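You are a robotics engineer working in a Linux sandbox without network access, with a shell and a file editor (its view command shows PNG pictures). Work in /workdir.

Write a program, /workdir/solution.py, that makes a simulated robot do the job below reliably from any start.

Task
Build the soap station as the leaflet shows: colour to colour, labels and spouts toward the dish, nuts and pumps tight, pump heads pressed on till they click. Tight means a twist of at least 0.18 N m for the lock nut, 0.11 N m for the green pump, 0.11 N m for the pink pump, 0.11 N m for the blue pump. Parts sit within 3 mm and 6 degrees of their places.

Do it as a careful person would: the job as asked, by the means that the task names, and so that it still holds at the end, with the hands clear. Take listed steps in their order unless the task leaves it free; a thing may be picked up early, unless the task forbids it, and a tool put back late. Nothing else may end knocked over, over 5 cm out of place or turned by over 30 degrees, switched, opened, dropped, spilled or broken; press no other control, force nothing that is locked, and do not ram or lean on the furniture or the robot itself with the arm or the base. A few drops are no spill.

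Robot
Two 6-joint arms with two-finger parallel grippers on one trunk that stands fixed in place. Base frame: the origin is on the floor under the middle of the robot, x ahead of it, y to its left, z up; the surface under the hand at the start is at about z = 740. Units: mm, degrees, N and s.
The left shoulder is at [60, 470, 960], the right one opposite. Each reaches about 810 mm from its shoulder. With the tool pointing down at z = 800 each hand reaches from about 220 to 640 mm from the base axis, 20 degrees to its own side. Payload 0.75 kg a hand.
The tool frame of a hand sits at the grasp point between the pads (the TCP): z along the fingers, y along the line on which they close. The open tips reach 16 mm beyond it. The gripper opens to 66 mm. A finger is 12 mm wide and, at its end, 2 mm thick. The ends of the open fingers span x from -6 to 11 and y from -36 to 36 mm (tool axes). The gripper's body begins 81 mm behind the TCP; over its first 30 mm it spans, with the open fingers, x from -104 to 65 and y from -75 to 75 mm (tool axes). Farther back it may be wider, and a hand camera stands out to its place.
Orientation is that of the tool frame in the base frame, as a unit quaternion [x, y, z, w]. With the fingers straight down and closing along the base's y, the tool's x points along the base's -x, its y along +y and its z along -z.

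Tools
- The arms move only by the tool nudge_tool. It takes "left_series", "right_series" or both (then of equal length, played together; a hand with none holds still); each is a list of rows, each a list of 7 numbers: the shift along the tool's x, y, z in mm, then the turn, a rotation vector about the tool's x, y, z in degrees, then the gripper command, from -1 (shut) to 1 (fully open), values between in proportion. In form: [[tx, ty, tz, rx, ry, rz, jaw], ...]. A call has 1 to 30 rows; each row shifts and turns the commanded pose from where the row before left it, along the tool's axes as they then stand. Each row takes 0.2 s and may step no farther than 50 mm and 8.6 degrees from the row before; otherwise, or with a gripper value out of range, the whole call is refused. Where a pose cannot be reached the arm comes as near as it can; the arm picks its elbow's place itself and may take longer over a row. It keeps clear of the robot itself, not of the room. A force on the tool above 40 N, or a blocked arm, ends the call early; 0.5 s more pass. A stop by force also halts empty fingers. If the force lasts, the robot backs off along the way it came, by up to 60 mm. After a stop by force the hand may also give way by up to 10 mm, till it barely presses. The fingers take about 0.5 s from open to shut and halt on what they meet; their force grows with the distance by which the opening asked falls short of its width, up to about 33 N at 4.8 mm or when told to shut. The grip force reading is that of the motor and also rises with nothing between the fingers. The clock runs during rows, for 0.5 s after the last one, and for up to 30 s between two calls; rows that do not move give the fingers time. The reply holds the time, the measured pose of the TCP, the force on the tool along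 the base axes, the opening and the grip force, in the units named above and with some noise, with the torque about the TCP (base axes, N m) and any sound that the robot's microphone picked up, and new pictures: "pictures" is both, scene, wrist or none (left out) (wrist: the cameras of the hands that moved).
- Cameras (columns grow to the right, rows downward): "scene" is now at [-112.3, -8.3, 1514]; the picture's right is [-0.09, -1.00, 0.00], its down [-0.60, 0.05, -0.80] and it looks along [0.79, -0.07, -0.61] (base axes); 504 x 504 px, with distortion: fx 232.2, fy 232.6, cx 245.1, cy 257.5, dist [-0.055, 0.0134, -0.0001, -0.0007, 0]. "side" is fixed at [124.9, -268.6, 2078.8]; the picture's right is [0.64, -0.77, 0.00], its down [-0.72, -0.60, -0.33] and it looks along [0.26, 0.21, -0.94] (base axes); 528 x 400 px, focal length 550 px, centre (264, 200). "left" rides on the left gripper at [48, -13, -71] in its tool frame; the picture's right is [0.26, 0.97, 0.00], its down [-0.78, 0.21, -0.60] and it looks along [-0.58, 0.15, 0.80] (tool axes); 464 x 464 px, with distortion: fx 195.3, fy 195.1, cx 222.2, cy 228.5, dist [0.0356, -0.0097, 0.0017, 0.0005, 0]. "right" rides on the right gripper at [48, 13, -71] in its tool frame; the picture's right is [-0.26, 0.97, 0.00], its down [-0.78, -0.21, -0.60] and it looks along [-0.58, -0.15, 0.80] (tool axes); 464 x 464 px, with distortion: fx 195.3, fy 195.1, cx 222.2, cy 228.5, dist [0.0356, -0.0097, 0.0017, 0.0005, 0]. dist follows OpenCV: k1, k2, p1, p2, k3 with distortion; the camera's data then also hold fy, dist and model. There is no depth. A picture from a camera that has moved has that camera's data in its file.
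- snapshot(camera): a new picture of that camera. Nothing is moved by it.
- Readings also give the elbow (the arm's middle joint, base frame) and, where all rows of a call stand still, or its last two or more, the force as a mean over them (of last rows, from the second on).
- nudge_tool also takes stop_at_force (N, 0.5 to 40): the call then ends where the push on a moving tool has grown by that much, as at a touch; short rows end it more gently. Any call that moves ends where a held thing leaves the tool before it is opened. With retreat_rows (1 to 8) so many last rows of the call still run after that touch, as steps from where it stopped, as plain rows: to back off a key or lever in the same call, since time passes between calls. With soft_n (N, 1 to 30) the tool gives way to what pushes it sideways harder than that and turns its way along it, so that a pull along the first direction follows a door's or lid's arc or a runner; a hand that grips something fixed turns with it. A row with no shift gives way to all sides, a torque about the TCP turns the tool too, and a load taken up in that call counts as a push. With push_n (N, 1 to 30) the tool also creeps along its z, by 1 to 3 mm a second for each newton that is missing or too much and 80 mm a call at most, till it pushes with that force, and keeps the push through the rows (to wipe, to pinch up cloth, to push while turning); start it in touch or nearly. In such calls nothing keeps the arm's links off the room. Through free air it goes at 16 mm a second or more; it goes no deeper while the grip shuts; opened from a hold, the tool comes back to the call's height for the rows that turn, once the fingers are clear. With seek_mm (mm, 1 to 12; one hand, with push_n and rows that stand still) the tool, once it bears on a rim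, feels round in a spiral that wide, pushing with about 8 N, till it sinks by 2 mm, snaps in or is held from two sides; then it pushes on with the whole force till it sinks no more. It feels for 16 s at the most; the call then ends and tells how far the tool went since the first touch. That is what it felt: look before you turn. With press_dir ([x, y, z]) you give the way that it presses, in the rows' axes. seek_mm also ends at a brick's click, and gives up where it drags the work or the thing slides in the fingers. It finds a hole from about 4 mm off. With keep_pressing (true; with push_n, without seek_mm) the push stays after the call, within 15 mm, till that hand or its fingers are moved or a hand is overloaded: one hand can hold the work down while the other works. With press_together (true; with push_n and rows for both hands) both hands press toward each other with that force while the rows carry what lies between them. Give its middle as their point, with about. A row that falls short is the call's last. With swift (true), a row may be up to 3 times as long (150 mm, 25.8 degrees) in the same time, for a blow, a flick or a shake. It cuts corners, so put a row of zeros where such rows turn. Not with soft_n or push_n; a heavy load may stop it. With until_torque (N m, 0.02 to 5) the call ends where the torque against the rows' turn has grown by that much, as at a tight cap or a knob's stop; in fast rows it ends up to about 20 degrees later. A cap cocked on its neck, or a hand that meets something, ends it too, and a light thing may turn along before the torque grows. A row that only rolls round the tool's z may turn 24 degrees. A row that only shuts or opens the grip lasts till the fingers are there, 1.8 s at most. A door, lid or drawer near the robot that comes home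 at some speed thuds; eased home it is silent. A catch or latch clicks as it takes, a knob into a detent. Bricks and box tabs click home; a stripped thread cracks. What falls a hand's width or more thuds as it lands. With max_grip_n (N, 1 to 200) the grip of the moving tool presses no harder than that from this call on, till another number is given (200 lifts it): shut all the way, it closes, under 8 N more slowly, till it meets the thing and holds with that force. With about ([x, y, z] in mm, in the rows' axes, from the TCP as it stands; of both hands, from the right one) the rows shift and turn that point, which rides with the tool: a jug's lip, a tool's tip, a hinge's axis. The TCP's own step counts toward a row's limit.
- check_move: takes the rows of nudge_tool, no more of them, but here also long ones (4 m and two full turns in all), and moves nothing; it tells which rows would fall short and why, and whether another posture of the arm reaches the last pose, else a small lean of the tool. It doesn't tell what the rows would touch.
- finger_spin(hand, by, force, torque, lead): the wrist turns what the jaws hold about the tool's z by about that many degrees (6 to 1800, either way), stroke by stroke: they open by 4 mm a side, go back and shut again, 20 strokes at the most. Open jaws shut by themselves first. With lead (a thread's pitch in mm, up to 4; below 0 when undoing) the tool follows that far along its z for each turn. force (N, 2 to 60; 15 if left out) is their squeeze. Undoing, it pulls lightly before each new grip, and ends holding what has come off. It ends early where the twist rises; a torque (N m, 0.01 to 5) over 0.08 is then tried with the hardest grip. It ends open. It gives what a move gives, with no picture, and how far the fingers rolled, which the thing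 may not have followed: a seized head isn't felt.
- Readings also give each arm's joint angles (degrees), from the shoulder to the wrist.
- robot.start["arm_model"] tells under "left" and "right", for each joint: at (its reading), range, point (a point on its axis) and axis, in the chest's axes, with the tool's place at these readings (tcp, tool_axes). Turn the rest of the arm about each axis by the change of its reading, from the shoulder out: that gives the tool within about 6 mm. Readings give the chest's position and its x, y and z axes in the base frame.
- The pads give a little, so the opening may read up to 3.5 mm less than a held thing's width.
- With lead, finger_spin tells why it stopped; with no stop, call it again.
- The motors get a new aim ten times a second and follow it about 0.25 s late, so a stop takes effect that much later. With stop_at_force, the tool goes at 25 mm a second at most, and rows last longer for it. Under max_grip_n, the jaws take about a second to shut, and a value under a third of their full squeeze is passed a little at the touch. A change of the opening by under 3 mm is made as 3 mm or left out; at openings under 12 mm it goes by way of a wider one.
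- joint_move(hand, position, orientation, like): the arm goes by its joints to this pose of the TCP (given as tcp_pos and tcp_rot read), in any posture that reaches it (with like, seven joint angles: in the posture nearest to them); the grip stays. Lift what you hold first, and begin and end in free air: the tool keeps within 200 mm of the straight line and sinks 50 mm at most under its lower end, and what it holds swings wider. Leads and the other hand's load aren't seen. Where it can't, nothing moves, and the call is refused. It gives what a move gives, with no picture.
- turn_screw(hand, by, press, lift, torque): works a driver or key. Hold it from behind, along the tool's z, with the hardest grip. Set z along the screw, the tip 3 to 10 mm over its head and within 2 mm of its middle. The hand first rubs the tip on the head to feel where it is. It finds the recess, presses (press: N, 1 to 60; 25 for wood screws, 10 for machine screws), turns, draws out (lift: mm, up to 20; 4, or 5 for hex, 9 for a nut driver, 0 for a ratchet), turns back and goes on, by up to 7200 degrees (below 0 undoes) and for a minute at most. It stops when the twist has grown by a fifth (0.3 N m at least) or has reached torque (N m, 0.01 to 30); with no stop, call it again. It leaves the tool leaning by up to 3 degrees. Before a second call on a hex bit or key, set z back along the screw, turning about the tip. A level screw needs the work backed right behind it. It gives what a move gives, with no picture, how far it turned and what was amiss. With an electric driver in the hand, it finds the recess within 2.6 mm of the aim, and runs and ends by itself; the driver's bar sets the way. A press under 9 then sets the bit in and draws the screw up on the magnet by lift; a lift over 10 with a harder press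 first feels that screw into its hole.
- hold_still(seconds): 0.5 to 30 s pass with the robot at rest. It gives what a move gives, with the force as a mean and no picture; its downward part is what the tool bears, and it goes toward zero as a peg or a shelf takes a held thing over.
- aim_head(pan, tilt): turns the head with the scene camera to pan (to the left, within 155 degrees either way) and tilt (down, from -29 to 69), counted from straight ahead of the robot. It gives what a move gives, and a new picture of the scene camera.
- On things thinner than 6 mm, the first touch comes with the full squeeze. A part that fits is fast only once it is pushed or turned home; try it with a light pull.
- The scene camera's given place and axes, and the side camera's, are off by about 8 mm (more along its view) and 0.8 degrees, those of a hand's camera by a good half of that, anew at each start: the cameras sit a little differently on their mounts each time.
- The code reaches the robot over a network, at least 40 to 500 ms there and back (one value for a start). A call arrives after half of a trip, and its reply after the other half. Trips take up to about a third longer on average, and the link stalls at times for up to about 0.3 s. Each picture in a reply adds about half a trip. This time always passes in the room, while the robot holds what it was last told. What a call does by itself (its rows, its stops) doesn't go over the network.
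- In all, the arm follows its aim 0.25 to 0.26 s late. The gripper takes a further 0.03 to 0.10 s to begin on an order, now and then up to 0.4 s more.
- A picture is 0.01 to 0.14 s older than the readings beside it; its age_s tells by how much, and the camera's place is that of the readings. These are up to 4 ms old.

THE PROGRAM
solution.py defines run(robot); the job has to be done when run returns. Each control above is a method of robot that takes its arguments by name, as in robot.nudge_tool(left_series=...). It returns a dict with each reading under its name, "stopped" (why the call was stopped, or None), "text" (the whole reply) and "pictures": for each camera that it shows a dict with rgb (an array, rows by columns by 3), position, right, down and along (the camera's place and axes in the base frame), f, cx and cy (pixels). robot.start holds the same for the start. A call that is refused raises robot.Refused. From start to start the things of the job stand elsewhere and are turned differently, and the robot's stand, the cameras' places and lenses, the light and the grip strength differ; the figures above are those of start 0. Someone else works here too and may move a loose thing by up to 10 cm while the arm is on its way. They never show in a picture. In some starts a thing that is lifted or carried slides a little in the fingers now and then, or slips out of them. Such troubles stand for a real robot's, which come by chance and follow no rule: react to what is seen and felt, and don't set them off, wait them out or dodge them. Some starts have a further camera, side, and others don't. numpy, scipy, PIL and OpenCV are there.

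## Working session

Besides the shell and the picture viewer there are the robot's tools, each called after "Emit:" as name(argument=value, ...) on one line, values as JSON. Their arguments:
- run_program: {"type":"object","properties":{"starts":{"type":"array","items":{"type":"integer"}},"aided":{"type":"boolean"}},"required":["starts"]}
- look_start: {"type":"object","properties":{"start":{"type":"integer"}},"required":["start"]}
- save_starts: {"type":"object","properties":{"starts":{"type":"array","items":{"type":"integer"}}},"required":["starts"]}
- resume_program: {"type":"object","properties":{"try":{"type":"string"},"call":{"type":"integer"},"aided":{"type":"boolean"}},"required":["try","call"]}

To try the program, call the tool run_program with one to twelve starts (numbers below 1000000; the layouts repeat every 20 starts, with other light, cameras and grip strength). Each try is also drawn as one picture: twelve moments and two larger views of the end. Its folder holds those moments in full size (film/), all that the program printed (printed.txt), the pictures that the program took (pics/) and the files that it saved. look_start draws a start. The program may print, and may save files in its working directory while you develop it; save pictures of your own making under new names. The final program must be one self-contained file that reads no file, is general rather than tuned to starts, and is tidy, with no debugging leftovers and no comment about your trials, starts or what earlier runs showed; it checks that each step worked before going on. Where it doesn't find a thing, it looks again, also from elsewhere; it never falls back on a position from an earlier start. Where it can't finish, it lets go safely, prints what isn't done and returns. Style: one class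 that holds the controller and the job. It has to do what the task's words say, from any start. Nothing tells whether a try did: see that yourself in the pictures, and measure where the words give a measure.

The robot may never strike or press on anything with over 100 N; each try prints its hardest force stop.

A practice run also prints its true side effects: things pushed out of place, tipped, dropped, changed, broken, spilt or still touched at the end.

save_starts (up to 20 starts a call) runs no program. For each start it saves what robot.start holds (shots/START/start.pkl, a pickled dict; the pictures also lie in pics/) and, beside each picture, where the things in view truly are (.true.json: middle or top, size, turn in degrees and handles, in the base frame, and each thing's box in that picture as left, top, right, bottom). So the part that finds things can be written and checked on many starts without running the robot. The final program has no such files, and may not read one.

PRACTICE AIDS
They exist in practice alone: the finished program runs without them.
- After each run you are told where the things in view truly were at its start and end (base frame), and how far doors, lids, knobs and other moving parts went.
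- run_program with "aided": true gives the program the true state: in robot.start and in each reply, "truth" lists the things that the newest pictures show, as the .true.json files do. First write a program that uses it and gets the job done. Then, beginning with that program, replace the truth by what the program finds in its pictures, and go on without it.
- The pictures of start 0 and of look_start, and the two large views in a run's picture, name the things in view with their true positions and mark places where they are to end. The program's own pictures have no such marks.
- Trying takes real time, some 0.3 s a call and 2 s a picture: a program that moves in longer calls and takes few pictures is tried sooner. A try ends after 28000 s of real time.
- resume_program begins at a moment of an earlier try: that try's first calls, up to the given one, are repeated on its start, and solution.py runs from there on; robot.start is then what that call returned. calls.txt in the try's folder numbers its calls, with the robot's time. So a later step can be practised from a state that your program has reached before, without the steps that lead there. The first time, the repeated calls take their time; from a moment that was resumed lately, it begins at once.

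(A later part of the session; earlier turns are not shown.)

```bash
cd /workdir; cat src/h_job.py; cat src/z_run.py
```

```text
    # ------------------------------------------------------------ the job

    def off_seat(self, thing, pose=None):
        return untwist(inv(self.pose_of(self.things['stand']) @ thing.seat) @ (self.pose_of(thing) if pose is None else pose))

    def sits(self, thing, pose):
        """Whether a thing at this pose lies in its place on the stand, or ready to be screwed or pressed down there."""
        off, kind = self.off_seat(thing, pose), thing.kind
        turned = 0 if kind.rest else abs(off[5])
        rise = off[2] - kind.rest - 1.5 if kind.rest else off[2] + abs(off[4]) * RAD * thing.model.corners[:, 0].max()
        return norm(off[:2]) < (4 if kind.rest else 2.8) and rise < 3.2 and norm(off[3:5]) < 6 and turned < 5

    def free_spots(self, thing):
        """Poses in, between and just beside the trays in which a thing can rest with room round it."""
        points, spots = self.obstacles(thing), []
        rests = [rest for rest in thing.kind.poses if abs(place(rest, thing.model.corners)[:, 2].min()) < 1.5]
        low, high = sorted(tray.pose[1, 3] for tray in self.trays)
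        for rest, _ in itertools.product(rests, range(1500)):
            x, y, yaw = self.rng.uniform((self.front + 45, low - 90, 0), (self.front + 285, high + 200, 360))
            spot = upright(x, y, self.floor_at((x, y, TABLE)), yaw) @ rest
            if place(spot, thing.model.corners)[:, 0].min() > self.front + 30 and all(
                    gap_to(points, [(thing.model, shift(z=z) @ spot)], 14) >= 14 for z in (0, 35, 70)):
                spots.append(spot)
        if thing.parent is not None and thing.kind.lift < 50 and self.floor_at(thing.origin[:3, 3]) == TRAY_FLOOR:
            spots.append(thing.origin)
        if not spots:
            raise Trouble(f'there is no room for the {thing.name}')
        return np.array(spots)

    def plan_relay(self, thing, goals, arms, choice):
        """The best way to set a thing down, best in a tray, where it can be taken in a way that suits one of the goals."""
        kind, start, spots = thing.kind, None if thing.parent else self.pose_of(thing), self.free_spots(thing)
        first, second = (np.array([grip.pose for grip in ways]) for ways in (choice, kind.grips))
        there = [(0 if start is None else self.awkwardness(arm, start @ first, 30))
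                 + self.awkwardness(arm, spots[:, None] @ first, 30) for arm in arms]
        onward = [self.awkwardness(arm, spots[:, None] @ second, kind.lift) + np.minimum(
            self.awkwardness(arm, np.array(goals)[:, None] @ second, self.headroom(thing)).min(0),
            [15 + grip.tilt ** 2 / 400 for grip in kind.grips]) for arm in self.arms]
        outside = 1.5 * np.array([self.floor_at(spot[:3, 3]) == TABLE for spot in spots])
        hopes, way = np.min(there, (0, 2)) + np.minimum(np.min(onward, (0, 2)), 30) + outside, Record(cost=np.inf)
        for k in itertools.takewhile(lambda k: hopes[k] < way.cost - 0.5, np.argsort(hopes)[:40]):
            other = self.plan(thing, start, [spots[k]], arms, choice)
            if other.cost < way.cost:
                other.cost += outside[k] + min(self.plan(thing, spots[k], goals, self.arms).cost, 30)
            way = min(way, other, key=lambda way: way.cost)
        return way

    def relay(self, thing, way):
        """Carries a thing to a free spot and sets it down."""
        def above(height):
            return shift(z=height) @ way.goal @ inv(thing.pose)

        if way.cost == np.inf:
            raise Trouble(f'the {thing.name} cannot be moved to a better place')
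        note('relay', thing.name, way.cost, way.arm.name, way.grip.tilt, untwist(way.goal))
        arm = self.fetch(thing, way)
        self.see(self.travel(arm, above(30), look=True), thing)
        self.slide(arm, above(8), 8)
        self.lower(arm, (self.pose_of(arm) - above(0))[2, 3], 4, 2)
        self.see(self.release(arm, thing, None, way.goal, (3, 3, 3, 3, 3, 3)), thing)
        self.inspect(thing)

    def shoves(self, thing, arm, way):
        """The ways to push a thing along a heading with the shut fingers, as far as there is room for both."""
        skin, others, points = place(thing.pose, thing.model.skin), self.obstacles(thing), self.obstacles()
        spot = np.r_[place(thing.pose, 9 * Z)[:2], self.floor_at(thing.pose[:3, 3]) + 7]
        for yaw, tilt in itertools.product(bearing(way) + np.array([0, -25, 25]), (0, 20, 35, 42, 49)):
            tool, far = pinch(spot, yaw, tilt), 0
            while gap_to(skin, hand_at(tool, 0), 4) < 4:
                tool = shift(*-2 * way) @ tool
            cost = self.awkwardness(arm, tool[None], 30)[0] + self.hindrance(arm, tool, 0, points)
            while cost < 8 and far < 60 and gap_to(others, [(thing.model, shift(*way * far) @ thing.pose)], 0) > -2 and self.clearance(
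                    arm, self.joints_for(arm, shift(*way * (far + 7)) @ tool), others, 0, limit=2) >= 2:
                far += 3
            if far > 10:
                yield Record(arm=arm, tool=tool, way=way, far=far, cost=cost - far / 4)

    def shove(self, thing):
        """Pushes a thing that cannot be gripped where it lies to where it has more room."""
        arm, choice, best = self.nearest_arm(thing.pose[:3, 3]), [*thing.kind.grips, *thing.kind.makeshifts], Record(cost=np.inf)
        for angle in range(0, 360, 20):
            for push in sorted(self.shoves(thing, arm, heading(angle)), key=lambda push: push.cost)[:1]:
                end = shift(*push.way * push.far) @ thing.pose
                push.cost += min(self.plan(thing, end, [end], [arm], choice).cost, 25)
                note('shove?', angle, push.far, push.cost, push.tool[:3, 2])
                best = min(best, push, key=lambda push: push.cost)
        if best.cost == np.inf:
            raise Trouble(f'the {thing.name} cannot be got at')
        hold, arm.jaw = inv(thing.pose) @ best.tool, -1.0
        self.see(self.travel(arm, withdrawn(best.tool, 70), look=True), thing)
        self.steer(arm, lambda: withdrawn(thing.pose @ hold, 25), [thing], tolerance=1.5)
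        self.steer(arm, lambda: thing.pose @ hold, [thing], tolerance=1.5, tries=1)
        self.level(arm, best.tool[2, 3])
        start = self.pose_of(arm)
        self.slide(arm, shift(*best.way * (best.far + 4)) @ start, 5)
        self.slide(arm, start, 12)
        self.rise(arm, 70)
        self.search(thing.name, thing.pose[:3, 3] + best.way * best.far)

    def fetch(self, thing, way):
        if not way.arm.held:
            self.make_room(way.arm)
            self.take(way.arm, thing, way.grip)
        return way.arm

    @staticmethod
    def present_grip(arm):
        return Record(pose=inv(arm.held.pose), width=arm.width, tilt=0, cost=0)

    def put(self, step):
        """Carries a thing to its seat on the stand, or else prepares for that."""
        stand, thing = self.things['stand'], self.things[step.name]
        goals = [self.pose_of(stand) @ step.seat @ turn(Z, yaw) for yaw in range(0, 360, thing.model.period or 15)]
        if thing.parent is None:
            arms, choice, lying = self.arms, [*thing.kind.grips, *thing.kind.makeshifts], thing.pose[2, 2] < 0.7
            way = self.plan(thing, thing.pose, goals, arms)
        else:
            arms, choice, lying = [thing.parent], [self.present_grip(thing.parent)], False
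            way = self.plan(thing, None, goals, arms, choice) if step.tries % 3 else Record(cost=np.inf)
        detour = self.plan_relay(thing, goals, arms, choice) if way.cost > (4 if lying else DETOUR) else Record(cost=np.inf)
        if way.cost < min(detour.cost + (-3 if lying and step.tries < 4 else step.tries), 2 * DETOUR):
            note('plan', thing.name, way.cost, way.arm.name, way.grip.tilt)
            thing.seat = inv(self.pose_of(stand)) @ way.goal
            self.seat(self.fetch(thing, way), [self.things[name] for name in step.hosts])
        elif detour.cost == np.inf and thing.parent is None:
            self.shove(thing)
            step.costs = None
        elif detour.cost < 30 or step.stuck or lying or thing.parent:
            self.relay(thing, detour)
            step.stuck, step.costs = [], None
        else:
            note('stuck', thing.name)
            step.stuck.append(self.pose_of(stand))

    def seat(self, arm, hosts):
        """Brings the held thing over its seat, lowers it in and lets go."""
        stand, thing, kind = self.things['stand'], arm.held, arm.held.kind

        def above(height):
            offsets = [place(host.pose, host.model.corners[:, 2].max() * Z) - host.seat[:3, 3] for host in hosts]
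            aside = np.mean(offsets or [ORIGIN], 0) * (1, 1, 0)
            return shift(z=height) @ self.pose_of(stand) @ shift(*aside) @ thing.seat @ inv(thing.pose)

        tube = -thing.model.corners[:, 2].min()
        if self.watch(self.travel(arm, above(kind.entry + tube + 22), look=True), stand, *hosts, thing)[0].lost:
            raise Trouble('the stand is not where it was')
        if tube > 1:
            self.steer(arm, lambda: above(kind.entry + tube + 8), [stand, *hosts, thing], place(thing.pose, -tube * Z), 2)
            self.watch(self.slide(arm, above(kind.entry + tube - 25), 8, look=True), stand, *hosts, thing)
        clicks = self.clicks
        self.insert(arm, above, [stand, *hosts])
        if kind is KINDS['head']:
            self.bear_down(arm, thing, clicks)
        pose = inv(self.pose_of(stand)) @ above(0 if thing.clicked else kind.rest) @ thing.pose
        self.watch(self.release(arm, thing, stand, pose, kind.play), stand, thing)
        note('left', self.off_seat(thing))

    def view_stand(self, count, *things):
        """Pictures of the stand and of these things on it, each with the stand's pose in it."""
        stand, views = self.things['stand'], []
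        centre = place(self.pose_of(stand), 50 * Z)
        for view in self.look_round(self.nearest_arm(centre), centre, count, (230, 290)):
            fit = self.watch(view, stand, *things)[0]
            if fit.good:
                views.append(Record(**vars(view), stand=fit.pose))
        if len(views) < 2:
            raise Trouble('the stand is not where it was')
        return views

    def confirm(self, thing, views=()):
        """Compares a thing's place on the stand with other poses; if it clearly lies elsewhere, it counts as loose."""
        for again in (False, True):
            views = [*views, *self.view_stand(5)] if again or not views else views
            for view in views:
                view.pose = self.pose_of(self.things['stand']) @ inv(view.stand)
            home = fit_views(views, thing.model, self.pose_of(thing), thing.kind.play, self.bodies(thing))
            rival = fit_freely(views, thing.model, home.pose, self.bodies(thing))
            best = rival if rival.share > home.share + 0.09 else home
            note('confirm', thing.name, 'share %.2f' % home.share, self.off_seat(thing, home.pose), 'share %.2f' % rival.share, self.off_seat(thing, rival.pose))
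            if best.share > 0.45 and self.sits(thing, best.pose) or thing.twist or thing.clicked:
                return
        if best.share > thing.kind.plain:
            self.add_thing(thing.name, best.pose, (1, 1, 1, 1, 1, 2))
        else:
            self.search(thing.name, self.add_thing(thing.name, best.pose, np.ones(6)).pose[:3, 3], views)

    def done(self, step):
        thing = self.things[step.name]
        return thing.parent is self.things['stand'] and {
            'put': True, 'screw': self.tight(thing), 'press': thing.clicked, 'turn': abs(yaw_of(thing.pose)) < 2.5}[step.action]

    def pending(self):
        return [step for panel in self.panels for step in panel if not self.done(step)]

    def advance(self):
        """Works on the first step that is not done, with the stand where the arms reach best."""
        steps = self.pending()
        step, thing = steps[0], self.things[steps[0].name]
        stand = self.things['stand']
        astray = thing.parent is None and gap_to(place(thing.pose, thing.model.skin), [(stand.model, stand.pose)], 3) < 3
        for _ in range(0 if astray or any(arm.held for arm in self.arms) else 8):
            goal = self.best_place(steps)
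            if goal is None:
                break
            self.shift_stand(goal)
        if step.action == 'put':
            self.put(step)
        elif step.action == 'screw':
            self.screw(thing)
        elif step.action == 'press':
            self.press(thing, step.tries > 2)
        else:
            self.align(thing)

    def clear_hands(self):
        """After a mishap: opens the fingers that carry nothing, and raises the hands."""
        for arm in self.arms:
            self.relax(arm)
            if arm.held and arm.width < max(arm.span - 5, arm.span / 3):
                self.add_thing(arm.held.name, self.pose_of(arm.held), np.ones(6))
                arm.held = None
            if not arm.held and arm.jaw == -1 and arm.width > 3:
                self.set_jaws(arm, arm.width + 12)
            if self.pose_of(arm)[2, 3] < 940:
                self.rise(arm, 50 + 45 * (arm.held is not None and arm.held.kind.lift > 50))

    def recover(self, step):
        """Finds out how things are after a step went wrong."""
        self.clear_hands()
        stand, thing = self.things['stand'], self.things[step.name]
        self.inspect(stand)
        if thing.parent is stand:
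            self.confirm(thing)
        elif thing.parent is None:
            was, step.costs = thing.pose[:3, 3], None
            if norm(self.search(thing.name, was).pose[:3, 3] - was) < 5:
                thing.least = 0.36
        else:
            self.make_room(thing.parent)
            self.cov[np.ix_(thing.slot, thing.slot)] += 0.3 * self.slack(thing)
            for view in self.look_round(thing.parent, place(self.pose_of(stand), 22 * Z), 3):
                self.watch(view, stand, thing)

    def review(self, panel):
        """Looks at what a panel of the leaflet has added, and takes up again what is amiss."""
        things = [self.things[step.name] for step in panel if step.action == 'put']
        for thing in things:
            self.loosen(thing.slot, thing.kind.play)
        views = self.view_stand(3, *things)
        for thing in things:
            self.confirm(thing, views)
            if thing.name.endswith('bottle') and thing.parent and self.labels(thing, views)[0] < -0.5:
                if self.labels(thing, views + self.view_stand(5)).argmax():
                    self.find_label(self.add_thing(thing.name, self.pose_of(thing), np.ones(6)), views)

    def assemble(self):
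        for panel in self.panels:
            troubled, step = False, panel[0]
            while not all(step.checked for step in panel):
                step = step if troubled else next((step for step in panel if not self.done(step)), panel[-1])
                step.tries += 1
                if step.tries > 10:
                    raise Trouble(f'the {step.name} was tried too often')
                try:
                    if troubled:
                        self.recover(step)
                    elif not self.done(step):
                        self.advance()
                    else:
                        self.review(panel)
                        for other in panel:
                            other.checked = self.done(other)
                    troubled = False
                    self.checkpoint(step.action + ' ' + step.name)
                except Trouble as trouble:
                    note('TROUBLE', trouble)
                    troubled = True

    def prepare(self):
        self.survey()
        pumps = sorted(COLOURS, key=lambda colour: self.things[colour + ' pump'].pose[2, 2] < 0.7)
        self.panels, self.places = leaflet_steps(self.pockets, pumps), self.stand_places()
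        self.checkpoint('surveyed')

    def retire(self):
        """Sets down what a hand still holds, and takes the hands away from the work."""
        self.clear_hands()
        for arm in self.arms:
            if arm.held:
                self.relay(arm.held, self.plan_relay(arm.held, [arm.held.origin], [arm], [self.present_grip(arm)]))
        for arm in self.arms:
            self.park(arm)

    def work(self):
        for task in (self.prepare, self.assemble):
            try:
                task()
            except (Trouble, self.robot.Refused) as trouble:
                print('Stopped:', trouble)
                break
        try:
            self.retire()
        except (Trouble, self.robot.Refused) as trouble:
            print('The hands could not be cleared:', trouble)
        left = ', '.join(f'{step.action} {step.name}' for step in self.pending()) if self.panels else 'all of the job'
        print(f'Not done: {left}.' if left else 'The soap station is built.')
def run(robot):
    SoapStation(robot).work()
```

```bash
cd /workdir; cat src/d_arm.py; cat src/f_handle.py
```

```text
# ---------------------------------------------------------------- what an arm can do

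JOINT_LOW, JOINT_HIGH = np.array([-120, -30, 18, -100, 12, -168]), np.array([120, 78, 150, 100, 122, 168])
STIFFNESS = np.array([43, 265, 227, 10.4, 37, 10.4]) * 1000 * RAD * RAD  # N mm of work per square degree
ARM_ERRORS = (0.6, 0.4, 0.4, 2.2, 2.2, 2.2, 4.5, 4.5, 7, 0.5, 0.5, 0.5, 5, 5, 6, 0.3, 0.3, 0.3)  # joints, camera, shoulder
STROKE, TORQUE_NOISE, UPRIGHT, DETOUR = 290.0, 0.035, np.eye(4), 8.0
FINGERS = {side: finger_model(side) for side in (-1, 1)}
PALM = shape([np.zeros((0, 21))], [box((-28, 28), (-78, 78), (-110, -64)), box((-108, -20), (-29, 29), (-138, -79)),
                                   box((20, 68), (-29, 29), (-94, -58)), box((-38, 38), (-38, 38), (-225, -105))])
PLINTH = np.array([(190, y, z) for y in range(-600, 600, 5) for z in (810, 835)])  # the front edge of the robot's own stand
FOREARM_BODY = shape([np.zeros((0, 21))], [cylinder(0, 0, (-FOREARM, 30), 42)])


def sag(q):
    """How far the joints come to rest beyond their aims under the arm's weight."""
    return np.array([0, 0.45 + 1.2 * np.sin(q[1] * RAD), 0.55, 0, 0, 0])


def friction(q):
    """How far an aim has to lead before its joint moves."""
    return np.array([0.26, 0.4 + 0.5 * np.sin(q[1] * RAD), 0.42, 0.1, 0.13, 0.25])


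def effort(q):
    """How awkward a posture is; infinite beyond the joints' limits."""
    room = np.minimum(q - JOINT_LOW, JOINT_HIGH - q)
    cost = (np.maximum(1 - room / (10, 10, 27, 60, 25, 30), 0) ** 2) @ (1, 1, 6, 2, 2, 2) + np.abs(q[..., 5]) / 300
    return np.where(room.min(-1) < 0, np.inf, cost + np.maximum(30 - q[..., 2], 0) ** 2 / 12)


def pointing(point, yaw, tilt=0.0, lean=0.0):
    """The tool at a point, fingers down, its camera looking toward yaw, its fingers tilted that way too."""
    return upright(*point, yaw) @ turn(X, lean) @ turn(Y, 180 - tilt)


def pinch(point, yaw, tilt=0.0):
    """The tool's pose for holding with the ends of the pads, the fingertips reaching down to a point."""
    rise = 6 * abs(np.cos(tilt * RAD)) + 9.8 * max(np.sin(tilt * RAD), 0)
    return pointing(point + rise * Z, yaw, tilt) @ shift(z=6 - TIP)


def withdrawn(tool, height):
    """A tool pose moved back from a grip: upward, as nearly as the plane between the fingers allows."""
    return shift(*height * unit(Z - tool[:3, 1] * tool[2, 1])) @ tool


def fingers_at(width):
    return [(model, shift(y=side * width / 2)) for side, model in FINGERS.items()]


def hand_at(tool, width):
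    return [(model, tool @ pose) for model, pose in fingers_at(width)] + [(PALM, tool)]


def eased(steps):
    """The shares of a way after each row, with a gentle start and end."""
    sizes = np.r_[0.4, np.ones(max(int(np.ceil(steps - 0.8)), 0)), 0.4] if steps > 0.4 else np.ones(1)
    return np.cumsum(sizes) / sizes.sum()


def gap_to(points, bodies, limit):
    """The least distance, up to limit, between points and bodies, given as (model, pose)."""
    for model, pose in bodies:
        ends = place(pose, model.corners)
        near = points[points[:, 2] > ends[:, 2].min() - limit]
        near = near[((near > ends.min(0) - limit) & (near < ends.max(0) + limit)).all(1)]
        if len(near):
            limit = min(limit, distances(model.planes, place(inv(pose), near)).min())
        if limit < -5:
            break
    return limit


def crowding(tool, width, points, least=0.0):
    """How near the hand comes to these points on its way down to a tool pose; infinite if nearer than least."""
    gap = gap_to(points, [body for z in (0, 15, 40, 70) for body in hand_at(withdrawn(tool, z), width + 8)], 6)
    return np.inf if gap < least else 3 * (1 - gap / 6) ** 2 + 2 * max(-1.5 - gap, 0)


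def apart(first, second):
    """How far the stand's feet lie apart at two of its poses."""
    return norm((place(first, STAND_FEET) - place(second, STAND_FEET))[:, :2], axis=1).max()


def grips(width, low, yaws, at=(0, 0), tilts=range(-40, 51, 10), cost=0.0):
    """Ways to hold a thing, in its frame: across this width, with the fingertips low mm above its foot."""
    return [Record(pose=pinch(np.array([*at, low]), yaw, tilt), width=width, tilt=tilt, cost=cost) for yaw in yaws for tilt in tilts]


def long_grips(width, low):
    return [grip for x in (0, -30, 30) for grip in grips(width, low, LENGTHWISE, (x, 0), cost=abs(x) / 30)]


def tall_grips(width, low):
    """Ways to hold a tall round thing; those cost more in which the hand's camera sees it end on."""
    return [grip for tilt in ANY_TILT for grip in grips(width, low, ROUND, tilts=[tilt], cost=max(2.5 - abs(tilt + 34) / 9, 0))]


def stalk_grips(width, height, cost):
    """Ways to hold a thin round part of a thing from the side, this far along its axis."""
    return [Record(pose=upright(0, 0, height, yaw) @ turn(Y, 180 - tilt) @ shift(z=5 - TIP), width=width, tilt=tilt, cost=cost)
            for yaw in range(0, 360, 10) for side in (-1, 1) for tilt in side * np.arange(50, 131, 20)]


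def handling(lift, entry, home, ways, poses=(UPRIGHT,), rest=0.0, twist=0.0, travel=0.0, makeshifts=(), plain=0.52, seeks=0):
    """lift: the rise that frees a thing; entry, home and rest: how far above its seat it meets its opening, is surely
    in it and comes to lie; poses: how it may stand or lie on a floor; twist and travel: what its thread takes;
    makeshifts: grips that serve only to move it to a better place; plain: the share of its outline that must show;
    seeks: how often the hand may feel round with it."""
    play = (0.4, 0.4, 2.5, 0.3, 0.3, 0.5) if twist else (0.8, 0.8, 2.5, 1.5, 1.5, 6) if rest else (1.2, 1.2, 0.4, 0.3, 0.3, 1.5)
    return Record(lift=lift, entry=entry, home=home, rest=rest, twist=twist, travel=travel, grips=ways, poses=poses,
                  makeshifts=makeshifts, plain=plain, seeks=seeks, play=play)


def lying(radius):
    return shift(z=radius) @ turn(Y, 90)


ROUND, LENGTHWISE, ANY_TILT = range(0, 360, 15), (0, 180), range(-120, 121, 10)
KINDS = {
    'dish': handling(30, 6, 1.2, long_grips(44, 7.5), plain=0.68, seeks=2),
    'grid': handling(30, 11.8, 2.4, long_grips(36, 12.5)),
    'bottle': handling(35, 20, 2.5, tall_grips(22, 88), [UPRIGHT, lying(21.85)]),
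    'bar': handling(40, 27.5, 2.5, long_grips(37.8, 0), [UPRIGHT, shift(z=12)]),
    'nut': handling(30, 14, 11.2, grips(24.6, 3, ROUND, tilts=ANY_TILT), [UPRIGHT, lying(12.3)], rest=7.7, twist=0.18, travel=2200),
    'pump': handling(95, 15.3, 11, tall_grips(30, 3), [shift(z=74), lying(15)], rest=6, twist=0.11, travel=720,
                     makeshifts=stalk_grips(7.5, 33, 2) + stalk_grips(5, -28, 3) + stalk_grips(5, -60, 3.5)),
    'head': handling(30, 11, 7.9, grips(22.8, 3, (-120, -105, -90, -75, -60))
                     + grips(22.8, 3, (60, 75, 90, 105, 120), cost=0.5), rest=5.5, seeks=2),
}
STAND_GRIPS = [grip for x in (-103, -82, -57, -28, 0, 28, 57, 82, 103) for grip in grips(59.7, 20, LENGTHWISE, (x, ROW), cost=abs(x) / 110)]
STAND_GRIPS += [grip for x in (-100, 100) for grip in grips(40, 20, (-90, 90), (x, ROW), cost=1.5)]


def kind_of(name):
    return None if name.endswith('tray') else next((KINDS[word] for word in name.split() if word in KINDS), None)


def leaflet_steps(pockets, pumps):
    """The leaflet's panels, each a list of steps, with seats in the stand's frame; hosts are what a thing goes onto.

    pockets tells where each colour goes, pumps in which order the pumps are taken.
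    """
    def step(action, name, x, y, z, *hosts):
        return Record(action=action, name=name, seat=shift(x, y, z), hosts=hosts, costs=None, stuck=[], tries=0, checked=False)

    return [[step('put', 'dish', 0, -34, 12)],
            [step('put', 'grid', 0, -34, 16, 'dish')],
            [step('put', colour + ' bottle', x, ROW, 12) for colour, x in pockets.items()],
            [step('put', 'bar', 0, ROW, 97, *(colour + ' bottle' for colour in pockets))],
            [step(action, f'nut {k + 1}', x, ROW, BAR_TOP) for action in ('put', 'screw') for k, x in enumerate(POSTS)],
            [step(action, colour + ' pump', pockets[colour], ROW, 109, colour + ' bottle') for colour in pumps for action in ('put', 'screw')],
            [step(action, colour + ' head', x, ROW, 136, colour + ' pump')
             for actions in (('put', 'press'), ('turn',)) for colour, x in pockets.items() for action in actions]]
    # ------------------------------------------------------------ choosing a grip

    def awkwardness(self, arm, tools, lift):
        """For an array of tool poses: how hard it is to be there and lift mm higher."""
        usable, cost = (np.abs(tools[..., 2, 1]) < 0.6) & (tools[..., 2, 2] < -0.6), np.full(tools.shape[:-2], np.inf)
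        tools = tools[usable]
        cost[usable] = np.maximum(*(effort(self.joints_for(arm, shift(z=z) @ tools)) for z in (0, lift)))
        cost[usable] += 2.1 * (1 + tools[:, 2, 2]) + 3 * tools[:, 2, 1] ** 2
        return cost

    def hindrance(self, arm, tool, width, firm, loose=np.zeros((0, 3))):
        """How much firm and loose things are in the way of hand and arm at a tool pose; open fingers may brush loose ones."""
        q = self.joints_for(arm, tool)
        if any(self.clearance(arm, q, points, width + spare, limit=1) < -0.5 for points, spare in ((firm, 5), (loose, -2))):
            return np.inf
        return max(crowding(tool, width, firm, -1), crowding(tool, width, loose, -6))

    @staticmethod
    def headroom(thing):
        """How high over its seat a thing is brought before it goes in."""
        return thing.kind.entry + 20 - thing.model.corners[:, 2].min()

    def plan(self, thing, start, goals, arms, choice=None):
        """The best arm, grip and goal for taking a thing from the start pose (None: the hand) to one of the goals."""
        kind, known = thing.kind, {}
        light = [other for other in self.things.values() if other.kind and other.parent is None and other is not thing]
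        firm = self.obstacles(thing, *light)
        loose = np.vstack([np.zeros((0, 3))] + [place(other.pose, other.model.skin) for other in light])
        choice = choice or kind.grips
        poses, own = np.array([grip.pose for grip in choice]), np.array([grip.cost for grip in choice])
        costs = np.array([own + (0 if start is None else self.awkwardness(arm, start @ poses, kind.lift))
                          + self.awkwardness(arm, np.array(goals)[:, None] @ poses, self.headroom(thing)) for arm in arms])
        best = Record(cost=np.inf)
        for index in np.argsort(costs, None):
            a, s, g = np.unravel_index(index, costs.shape)
            cost = costs[a, s, g]
            if cost >= best.cost:
                break
            for tool in (pose @ poses[g] for pose in (start, goals[s]) if pose is not None):
                key = a, (tool.round(2) + 0.0).tobytes()
                if key not in known and cost < best.cost:
                    known[key] = self.hindrance(arms[a], tool, choice[g].width, firm, loose)
                cost += known.get(key, 0)
            if cost < best.cost:
                best = Record(cost=cost, arm=arms[a], grip=choice[g], goal=goals[s])
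        return best

    # ------------------------------------------------------------ taking and putting

    def miss(self, arm, goal):
        """How far the fingertips, or the foot of what they hold, lie to the side of where they would at goal."""
        points = np.array([(0, -20, TIP), (0, 20, TIP)])
        if arm.held:
            corners = arm.held.model.corners
            points = place(arm.held.pose, corners[corners[:, 2] < corners[:, 2].min() + 1])
        return norm((place(self.pose_of(arm), points) - place(goal, points))[:, :2], axis=1).max()

    def trim(self, arm, goal, point):
        """The joint angles that take out a small error at a point of the tool with the wrist alone."""
        tool = self.pose_of(arm)
        there = shift(*-place(tool, point))
        motion = adjoint(there @ arm.base) @ jacobian(ORIGIN, arm.q + arm.offset)
        error = untwist(there @ goal @ inv(there @ tool))
        rows = np.diag([1, 1, 0, 0.3, 0.3, 1])
        return arm.q + np.r_[0, 0, 0, np.linalg.lstsq(rows @ motion[:, 3:], rows @ error, rcond=None)[0]]

    def steer(self, arm, goal, watch, point=TIP * Z, tolerance=0.6, tries=4, leeway=np.inf):
        """Brings the tool to goal(), which follows the estimate, looking at the watched things after each move.

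        leeway is how far it may go sideways once it is down at the goal's height.
        """
        for _ in range(tries):
            if abs(self.pose_of(arm)[2, 3] - goal()[2, 3]) < 12 and self.miss(arm, goal()) > leeway:
                raise Trouble('the work has shifted under the hand')
            error = untwist(inv(self.pose_of(arm) @ shift(*point)) @ goal() @ shift(*point))
            if norm(error[:3]) > 2.5 or norm(error[3:]) > 1.5:
                self.slide(arm, goal(), 15)
            view = self.follow(arm, [self.trim(arm, goal(), point)], look=True)
            fits = self.watch(view, *watch)
            if self.miss(arm, goal()) < tolerance:
                break
        return fits

    def lower(self, arm, depth, pace=6.0, push=None):
        """Goes straight down, and tells how far it fell short."""
        goal = shift(z=-depth) @ self.pose_of(arm)
        self.slide(arm, goal, pace, push=None if push is None else -push * Z)
        return self.pose_of(arm)[2, 3] - goal[2, 3]

    def grasp(self, arm, thing, grip):
        """Grips a thing where it is, and tells its pose in the hand."""
        def above(height):
            return withdrawn(self.pose_of(thing) @ grip.pose, height)

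        def height():
            return self.pose_of(arm)[2, 3] - above(0)[2, 3]

        tip, points = place(above(0), TIP * Z), self.obstacles()
        clear = np.clip(points[norm((points - tip)[:, :2], axis=1) < 45, 2].max() - tip[2] + 8, 20, 90)
        arm.jaw = float(min((grip.width + 20) / 33 - 1, 1))
        view = self.travel(arm, above(clear + 25), look=True)
        if not self.see(view, thing, thing.least).good:
            raise Trouble(f'the {thing.name} is not where it was')
        if not self.steer(arm, lambda: above(clear), [thing], tolerance=1.5)[0].good:
            raise Trouble(f'the {thing.name} has moved')
        spare = gap_to(self.obstacles(thing), hand_at(above(0), grip.width), 14)
        self.set_jaws(arm, grip.width + np.clip(1.3 * spare, 7, 18))
        self.steer(arm, lambda: above(0), [thing], tolerance=1.0, tries=2, leeway=9)
        if abs(height()) > 1:
            self.lower(arm, height())
        self.set_jaws(arm, 0)
        note('gripped', thing.name, arm.width, 'of', grip.width, untwist(inv(self.pose_of(arm)) @ above(0)))
        if not -4.5 < arm.width - grip.width < 2:
            raise Trouble(f'the {thing.name} is not in the fingers')
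        slip = untwist(inv(self.pose_of(arm)) @ above(0)) * (1, 0, 1, 0, 1, 0)
        return twist(slip) @ inv(grip.pose)

    def take(self, arm, thing, grip):
        held, thing.origin = self.grasp(arm, thing, grip), self.pose_of(thing)
        self.assume(thing, arm, held, (0.5, 0.3, 0.4, 0.6, 0.8, 1.2), grip.pose)
        self.loosen(arm.slot[:6], 0.05)
        arm.held, arm.span = thing, arm.width
        self.see(self.lift(arm), thing)

    def lift(self, arm):
        """Raises the held thing from its place, first drawing it out from under whatever lies over it."""
        thing, tool = arm.held, self.pose_of(arm)
        points, load = self.obstacles(thing), (thing.model, thing.pose)

        def room(aside):
            way = [aside * share + 8 * Z for share in (0.3, 0.6, 1)] + [aside + z * Z for z in range(25, 100, 15)]
            gaps = [self.clearance(arm, self.joints_for(arm, shift(*move) @ tool), points, arm.width, load, 8) for move in way]
            return min(gaps) + np.mean(gaps) - norm(aside) / 100

        if self.pose_of(thing)[2, 2] < 0.7:
            aside = max([ORIGIN] + [heading(yaw) * far for far in (35, 70) for yaw in range(0, 360, 30)], key=room)
            note('lift', aside, room(aside))
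            self.slide(arm, shift(z=10) @ tool, 6)
            tool = shift(*aside) @ tool
            self.slide(arm, shift(z=10) @ tool, 10)
        return self.slide(arm, shift(z=thing.kind.lift) @ tool, 12, look=True)

    def release(self, arm, thing, parent, pose, sigmas):
        """Opens the fingers and draws the hand up, clear of the thing."""
        self.assume(thing, parent, pose, sigmas)
        arm.held = None
        self.set_jaws(arm, arm.width + 12)
        return self.slide(arm, shift(z=40) @ self.pose_of(arm), 12, look=True)

    def sink(self, arm, goal, point, depth):
        """One step down that may meet something, the wrist first taking out the sideways error."""
        trimmed = self.trim(arm, goal, point)
        below = self.tool_at(arm, trimmed)
        below[2, 3] = self.pose_of(arm)[2, 3] - depth
        self.follow(arm, [trimmed, *self.line(arm, self.tool_at(arm, trimmed), below, 3)], push=ORIGIN)

    def seek(self, arm):
        """Lets the hand feel round for the opening."""
        down = [float(v) for v in inv(self.pose_of(arm))[:3, :3] @ -Z]
        self.play(arm, [arm.aim], may_stop=True, push_n=5, seek_mm=4, press_dir=down)
        arm.aim = arm.q
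        self.relax(arm)

    def insert(self, arm, above, watch):
        """Sets the held thing into its opening; above(height) is the tool's pose with it that high over its seat.

        Where it catches, it is drawn back a little and tried again somewhat to the side.
        """
        thing, kind = arm.held, arm.held.kind
        foot, hover, inside = thing.pose[:3, 3], kind.entry + 5, max(kind.entry - 9, (kind.entry + 3 * kind.rest) / 4)

        def offset():
            return place(self.pose_of(arm), foot) - place(above(0), foot)

        for attempt in range(4 if kind.seeks else 8):
            aside, stalls = shift(*heading(137 * attempt) * 0.8 * np.sqrt(attempt % 5)), 0
            self.steer(arm, lambda: aside @ above(hover), [*watch, thing], foot, tries=3)
            note('hover', self.off_seat(thing))
            while stalls < 3 and offset()[2] > inside:
                before = offset()[2]
                self.sink(arm, aside @ above(before), foot, 3.5)
                stalls += before - offset()[2] < 1.2
                note('sunk', self.off_seat(thing))
            for sought in range(kind.seeks + 1):
                before, leeway = offset()[2], 1.5 * (sought > 0) * (not kind.rest)
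                if sought:
                    self.seek(arm)
                    note('sought', self.off_seat(thing))
                if offset()[2] <= max(inside + 1, kind.home) + leeway:
                    self.slide(arm, shift(*offset()[:2]) @ above(min(kind.rest, offset()[2])), 5, push=-2 * Z)
                    note('down', self.off_seat(thing))
                if offset()[2] <= kind.home + leeway:
                    return
                if sought and before - offset()[2] < 1:
                    break
            level = offset()[2]
            hover, inside = min(level if attempt % 3 < 2 else np.inf, kind.entry) + 5, min(inside, max(level - 4, kind.home))
            self.slide(arm, above(hover + 3), 6)
        raise Trouble(f'the {thing.name} does not go in')
```

```bash
cd /workdir; python tr.py 033_start202 | grep -v "fit " | cut -c1-170 | tail -70
```

```text
188 gripped green bottle 20.4 of 22 [0 -0.1 0.9 -0.2 0.4 -0.1]
194 hover [-0.1 1.4 22.9 0.5 0.1 0.1] >19.5 >16.6 >11.6 >8.1
199 down [-0.1 -0.7 0.3 -0.1 0.1 0]
201 left [0 -0.8 0.1 0.1 0.1 0.1]
201 ===== put green bottle
201 truth green pump bottle [-56 34 12 0]
201 plan pink bottle 0.1 left 0
209 gripped pink bottle 20.9 of 22 [0.8 -0.1 -1 0.2 0.1 -0.4]
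214 hover [-0.3 -0.3 22.5 0 0 0.1] >19.1 >14.3 >10.4
218 down [-1.4 -1.3 -0.1 0 0.1 -0.2]
220 left [-0.9 -1.1 -0.1 0.1 0 0.3]
220 ===== put pink bottle
220 truth pink pump bottle [0 34 12 0]
220 plan blue bottle 0.5 left 0
223 TROUBLE the blue bottle has moved
233 locate bottle tray share 0.81 n 758 [472.6 376.1 737 -0.1 0.1 0.4] 0
233 locate parts tray share 0.46 n 11 [493.6 -180.3 740.5 -0.1 0.1 90.4] 0
233 locate blue bottle share 0.69 n 315 [508 378.6 745.4 -0.1 0.6 -89] 0
233 label blue bottle [0.6 -0.7 -0.8 -1.4]
233 ===== put blue bottle
233 truth blue pump bottle [293 -103 4 -180]
233 plan blue bottle 0.5 left 0
240 gripped blue bottle 20.6 of 22 [-0.1 -1.4 -1.2 0.3 0 0.2]
247 hover [-0.8 -1 23.1 -0.1 0.2 -0.1] >21.2 >20.5 >20.4 >20.4
255 hover [0.1 0.5 24.8 -0.2 0.3 0.1] >21 >20.6 >20.6 >20.6
262 hover [-1.5 0 25 0 0.2 -0.1] >21.7 >21 >20.8 >20.7
269 hover [1.6 -0.9 25.2 0.2 0 0] >21.3 >20.2 >20.1 >20.1
277 hover [-0.2 1.4 25.6 -0.3 0 -0.1] >22 >20.8 >20.8 >20.8
284 hover [-0.2 0.4 25.1 0 0.1 -0.1] >21 >20.3 >20.2 >20.2
291 hover [0.8 0.5 24.4 0 0.1 0.3] >20.8 >20.2 >20.2 >20.2
299 hover [-1.2 0.5 23.3 0 0.1 -0.1] >21.1 >20.9 >20.6 >20.4
304 TROUBLE the blue bottle does not go in
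312 ===== put blue bottle
312 truth blue pump bottle [-65 37 124 -137]
312 plan blue bottle 0.3 left 0
318 hover [0.4 -0.6 23.9 -0.2 0.1 0] >21.2 >21 >21 >20.9
327 hover [2.4 1 23.2 0 -0.6 0] >21.5 >21.3 >21.2 >21.2
336 hover [-2.3 0.2 25.1 0.3 0.2 0] >21.7 >21.3 >21.3 >21.2
344 hover [2.7 1 26.4 0.1 -0.1 -0.1] >22.7 >20.9 >21 >20.9 >21
354 hover [-1.2 2.2 25.2 -0.1 0.2 0.1] >21.1 >20.8 >20.8 >20.8
361 hover [0.2 -0.2 24.9 -0.1 0.3 0] >21.2 >21.1 >21.1 >20.8
370 hover [-0.5 0.4 25.2 -0.1 0.1 0.2] >20.9 >20.8 >20.6 >20.6
379 hover [-1.1 0.9 25.6 0.2 -0.1 0.1] >21.7 >21.2 >21.2 >21.2
384 TROUBLE the blue bottle does not go in
392 ===== put blue bottle
392 truth blue pump bottle [-74 120 80 129]
392 plan blue bottle 0.3 left 0
397 hover [-0.1 0.2 23.9 0 0 0.2] >21.1 >21.1 >21 >20.9
406 hover [1.9 -0.3 22.9 -0.7 -0.5 0] >20.7 >20.6 >20.6 >20.5
415 hover [-2.2 -0.8 23.2 -0.1 0.4 -0.1] >21.4 >21.3 >21.2 >20.8
424 hover [1.3 -1 24.3 0 0.3 0.2] >20.9 >20.6 >20.3 >20.2
433 hover [0.4 0.5 23.9 -0.3 0.1 0.1] >21.5 >21.5 >21.3 >21
443 hover [-1.4 -0.3 23.9 0.3 0.8 0.1] >23.1 >23.1 >23.1
452 hover [-1 -1.2 25.7 -0.3 0.4 -0.1] >23.5 >21.7 >21.7 >21.6 >21.8
461 hover [-0.8 1 24.6 -0.2 -0.3 -0.1] >22.4 >22.2 >22.1 >22
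466 TROUBLE the blue bottle does not go in
474 ===== put blue bottle
474 truth blue pump bottle [-51 108 75 142]
474 relay blue bottle 0.3 left 0 [554.4 304.4 744 0 0 -178.4]
481 ===== put blue bottle
481 truth blue pump bottle [216 -147 4 90]
481 plan blue bottle 0.2 left 0
490 gripped blue bottle 20.2 of 22 [0.9 -0.2 2.2 0 0.2 0.1]
497 hover [-1.9 -0.6 25.9 0 0.3 -0.1] >21.7 >18.8 >18.1 >18 >17.9
508 hover [2.8 2.2 23.1 0.6 -0.5 -0.1] >20 >18.4 >16.9 >15.2 >13.3 >12.6 >10.7
516 down [-0.7 -0.5 0.2 0.1 0.2 0.1]
518 left [-0.2 -0.2 0 0.1 0.1 -0.4]
518 ===== put blue bottle
518 truth blue pump bottle [57 35 12 -2]
523 cpu 108
```

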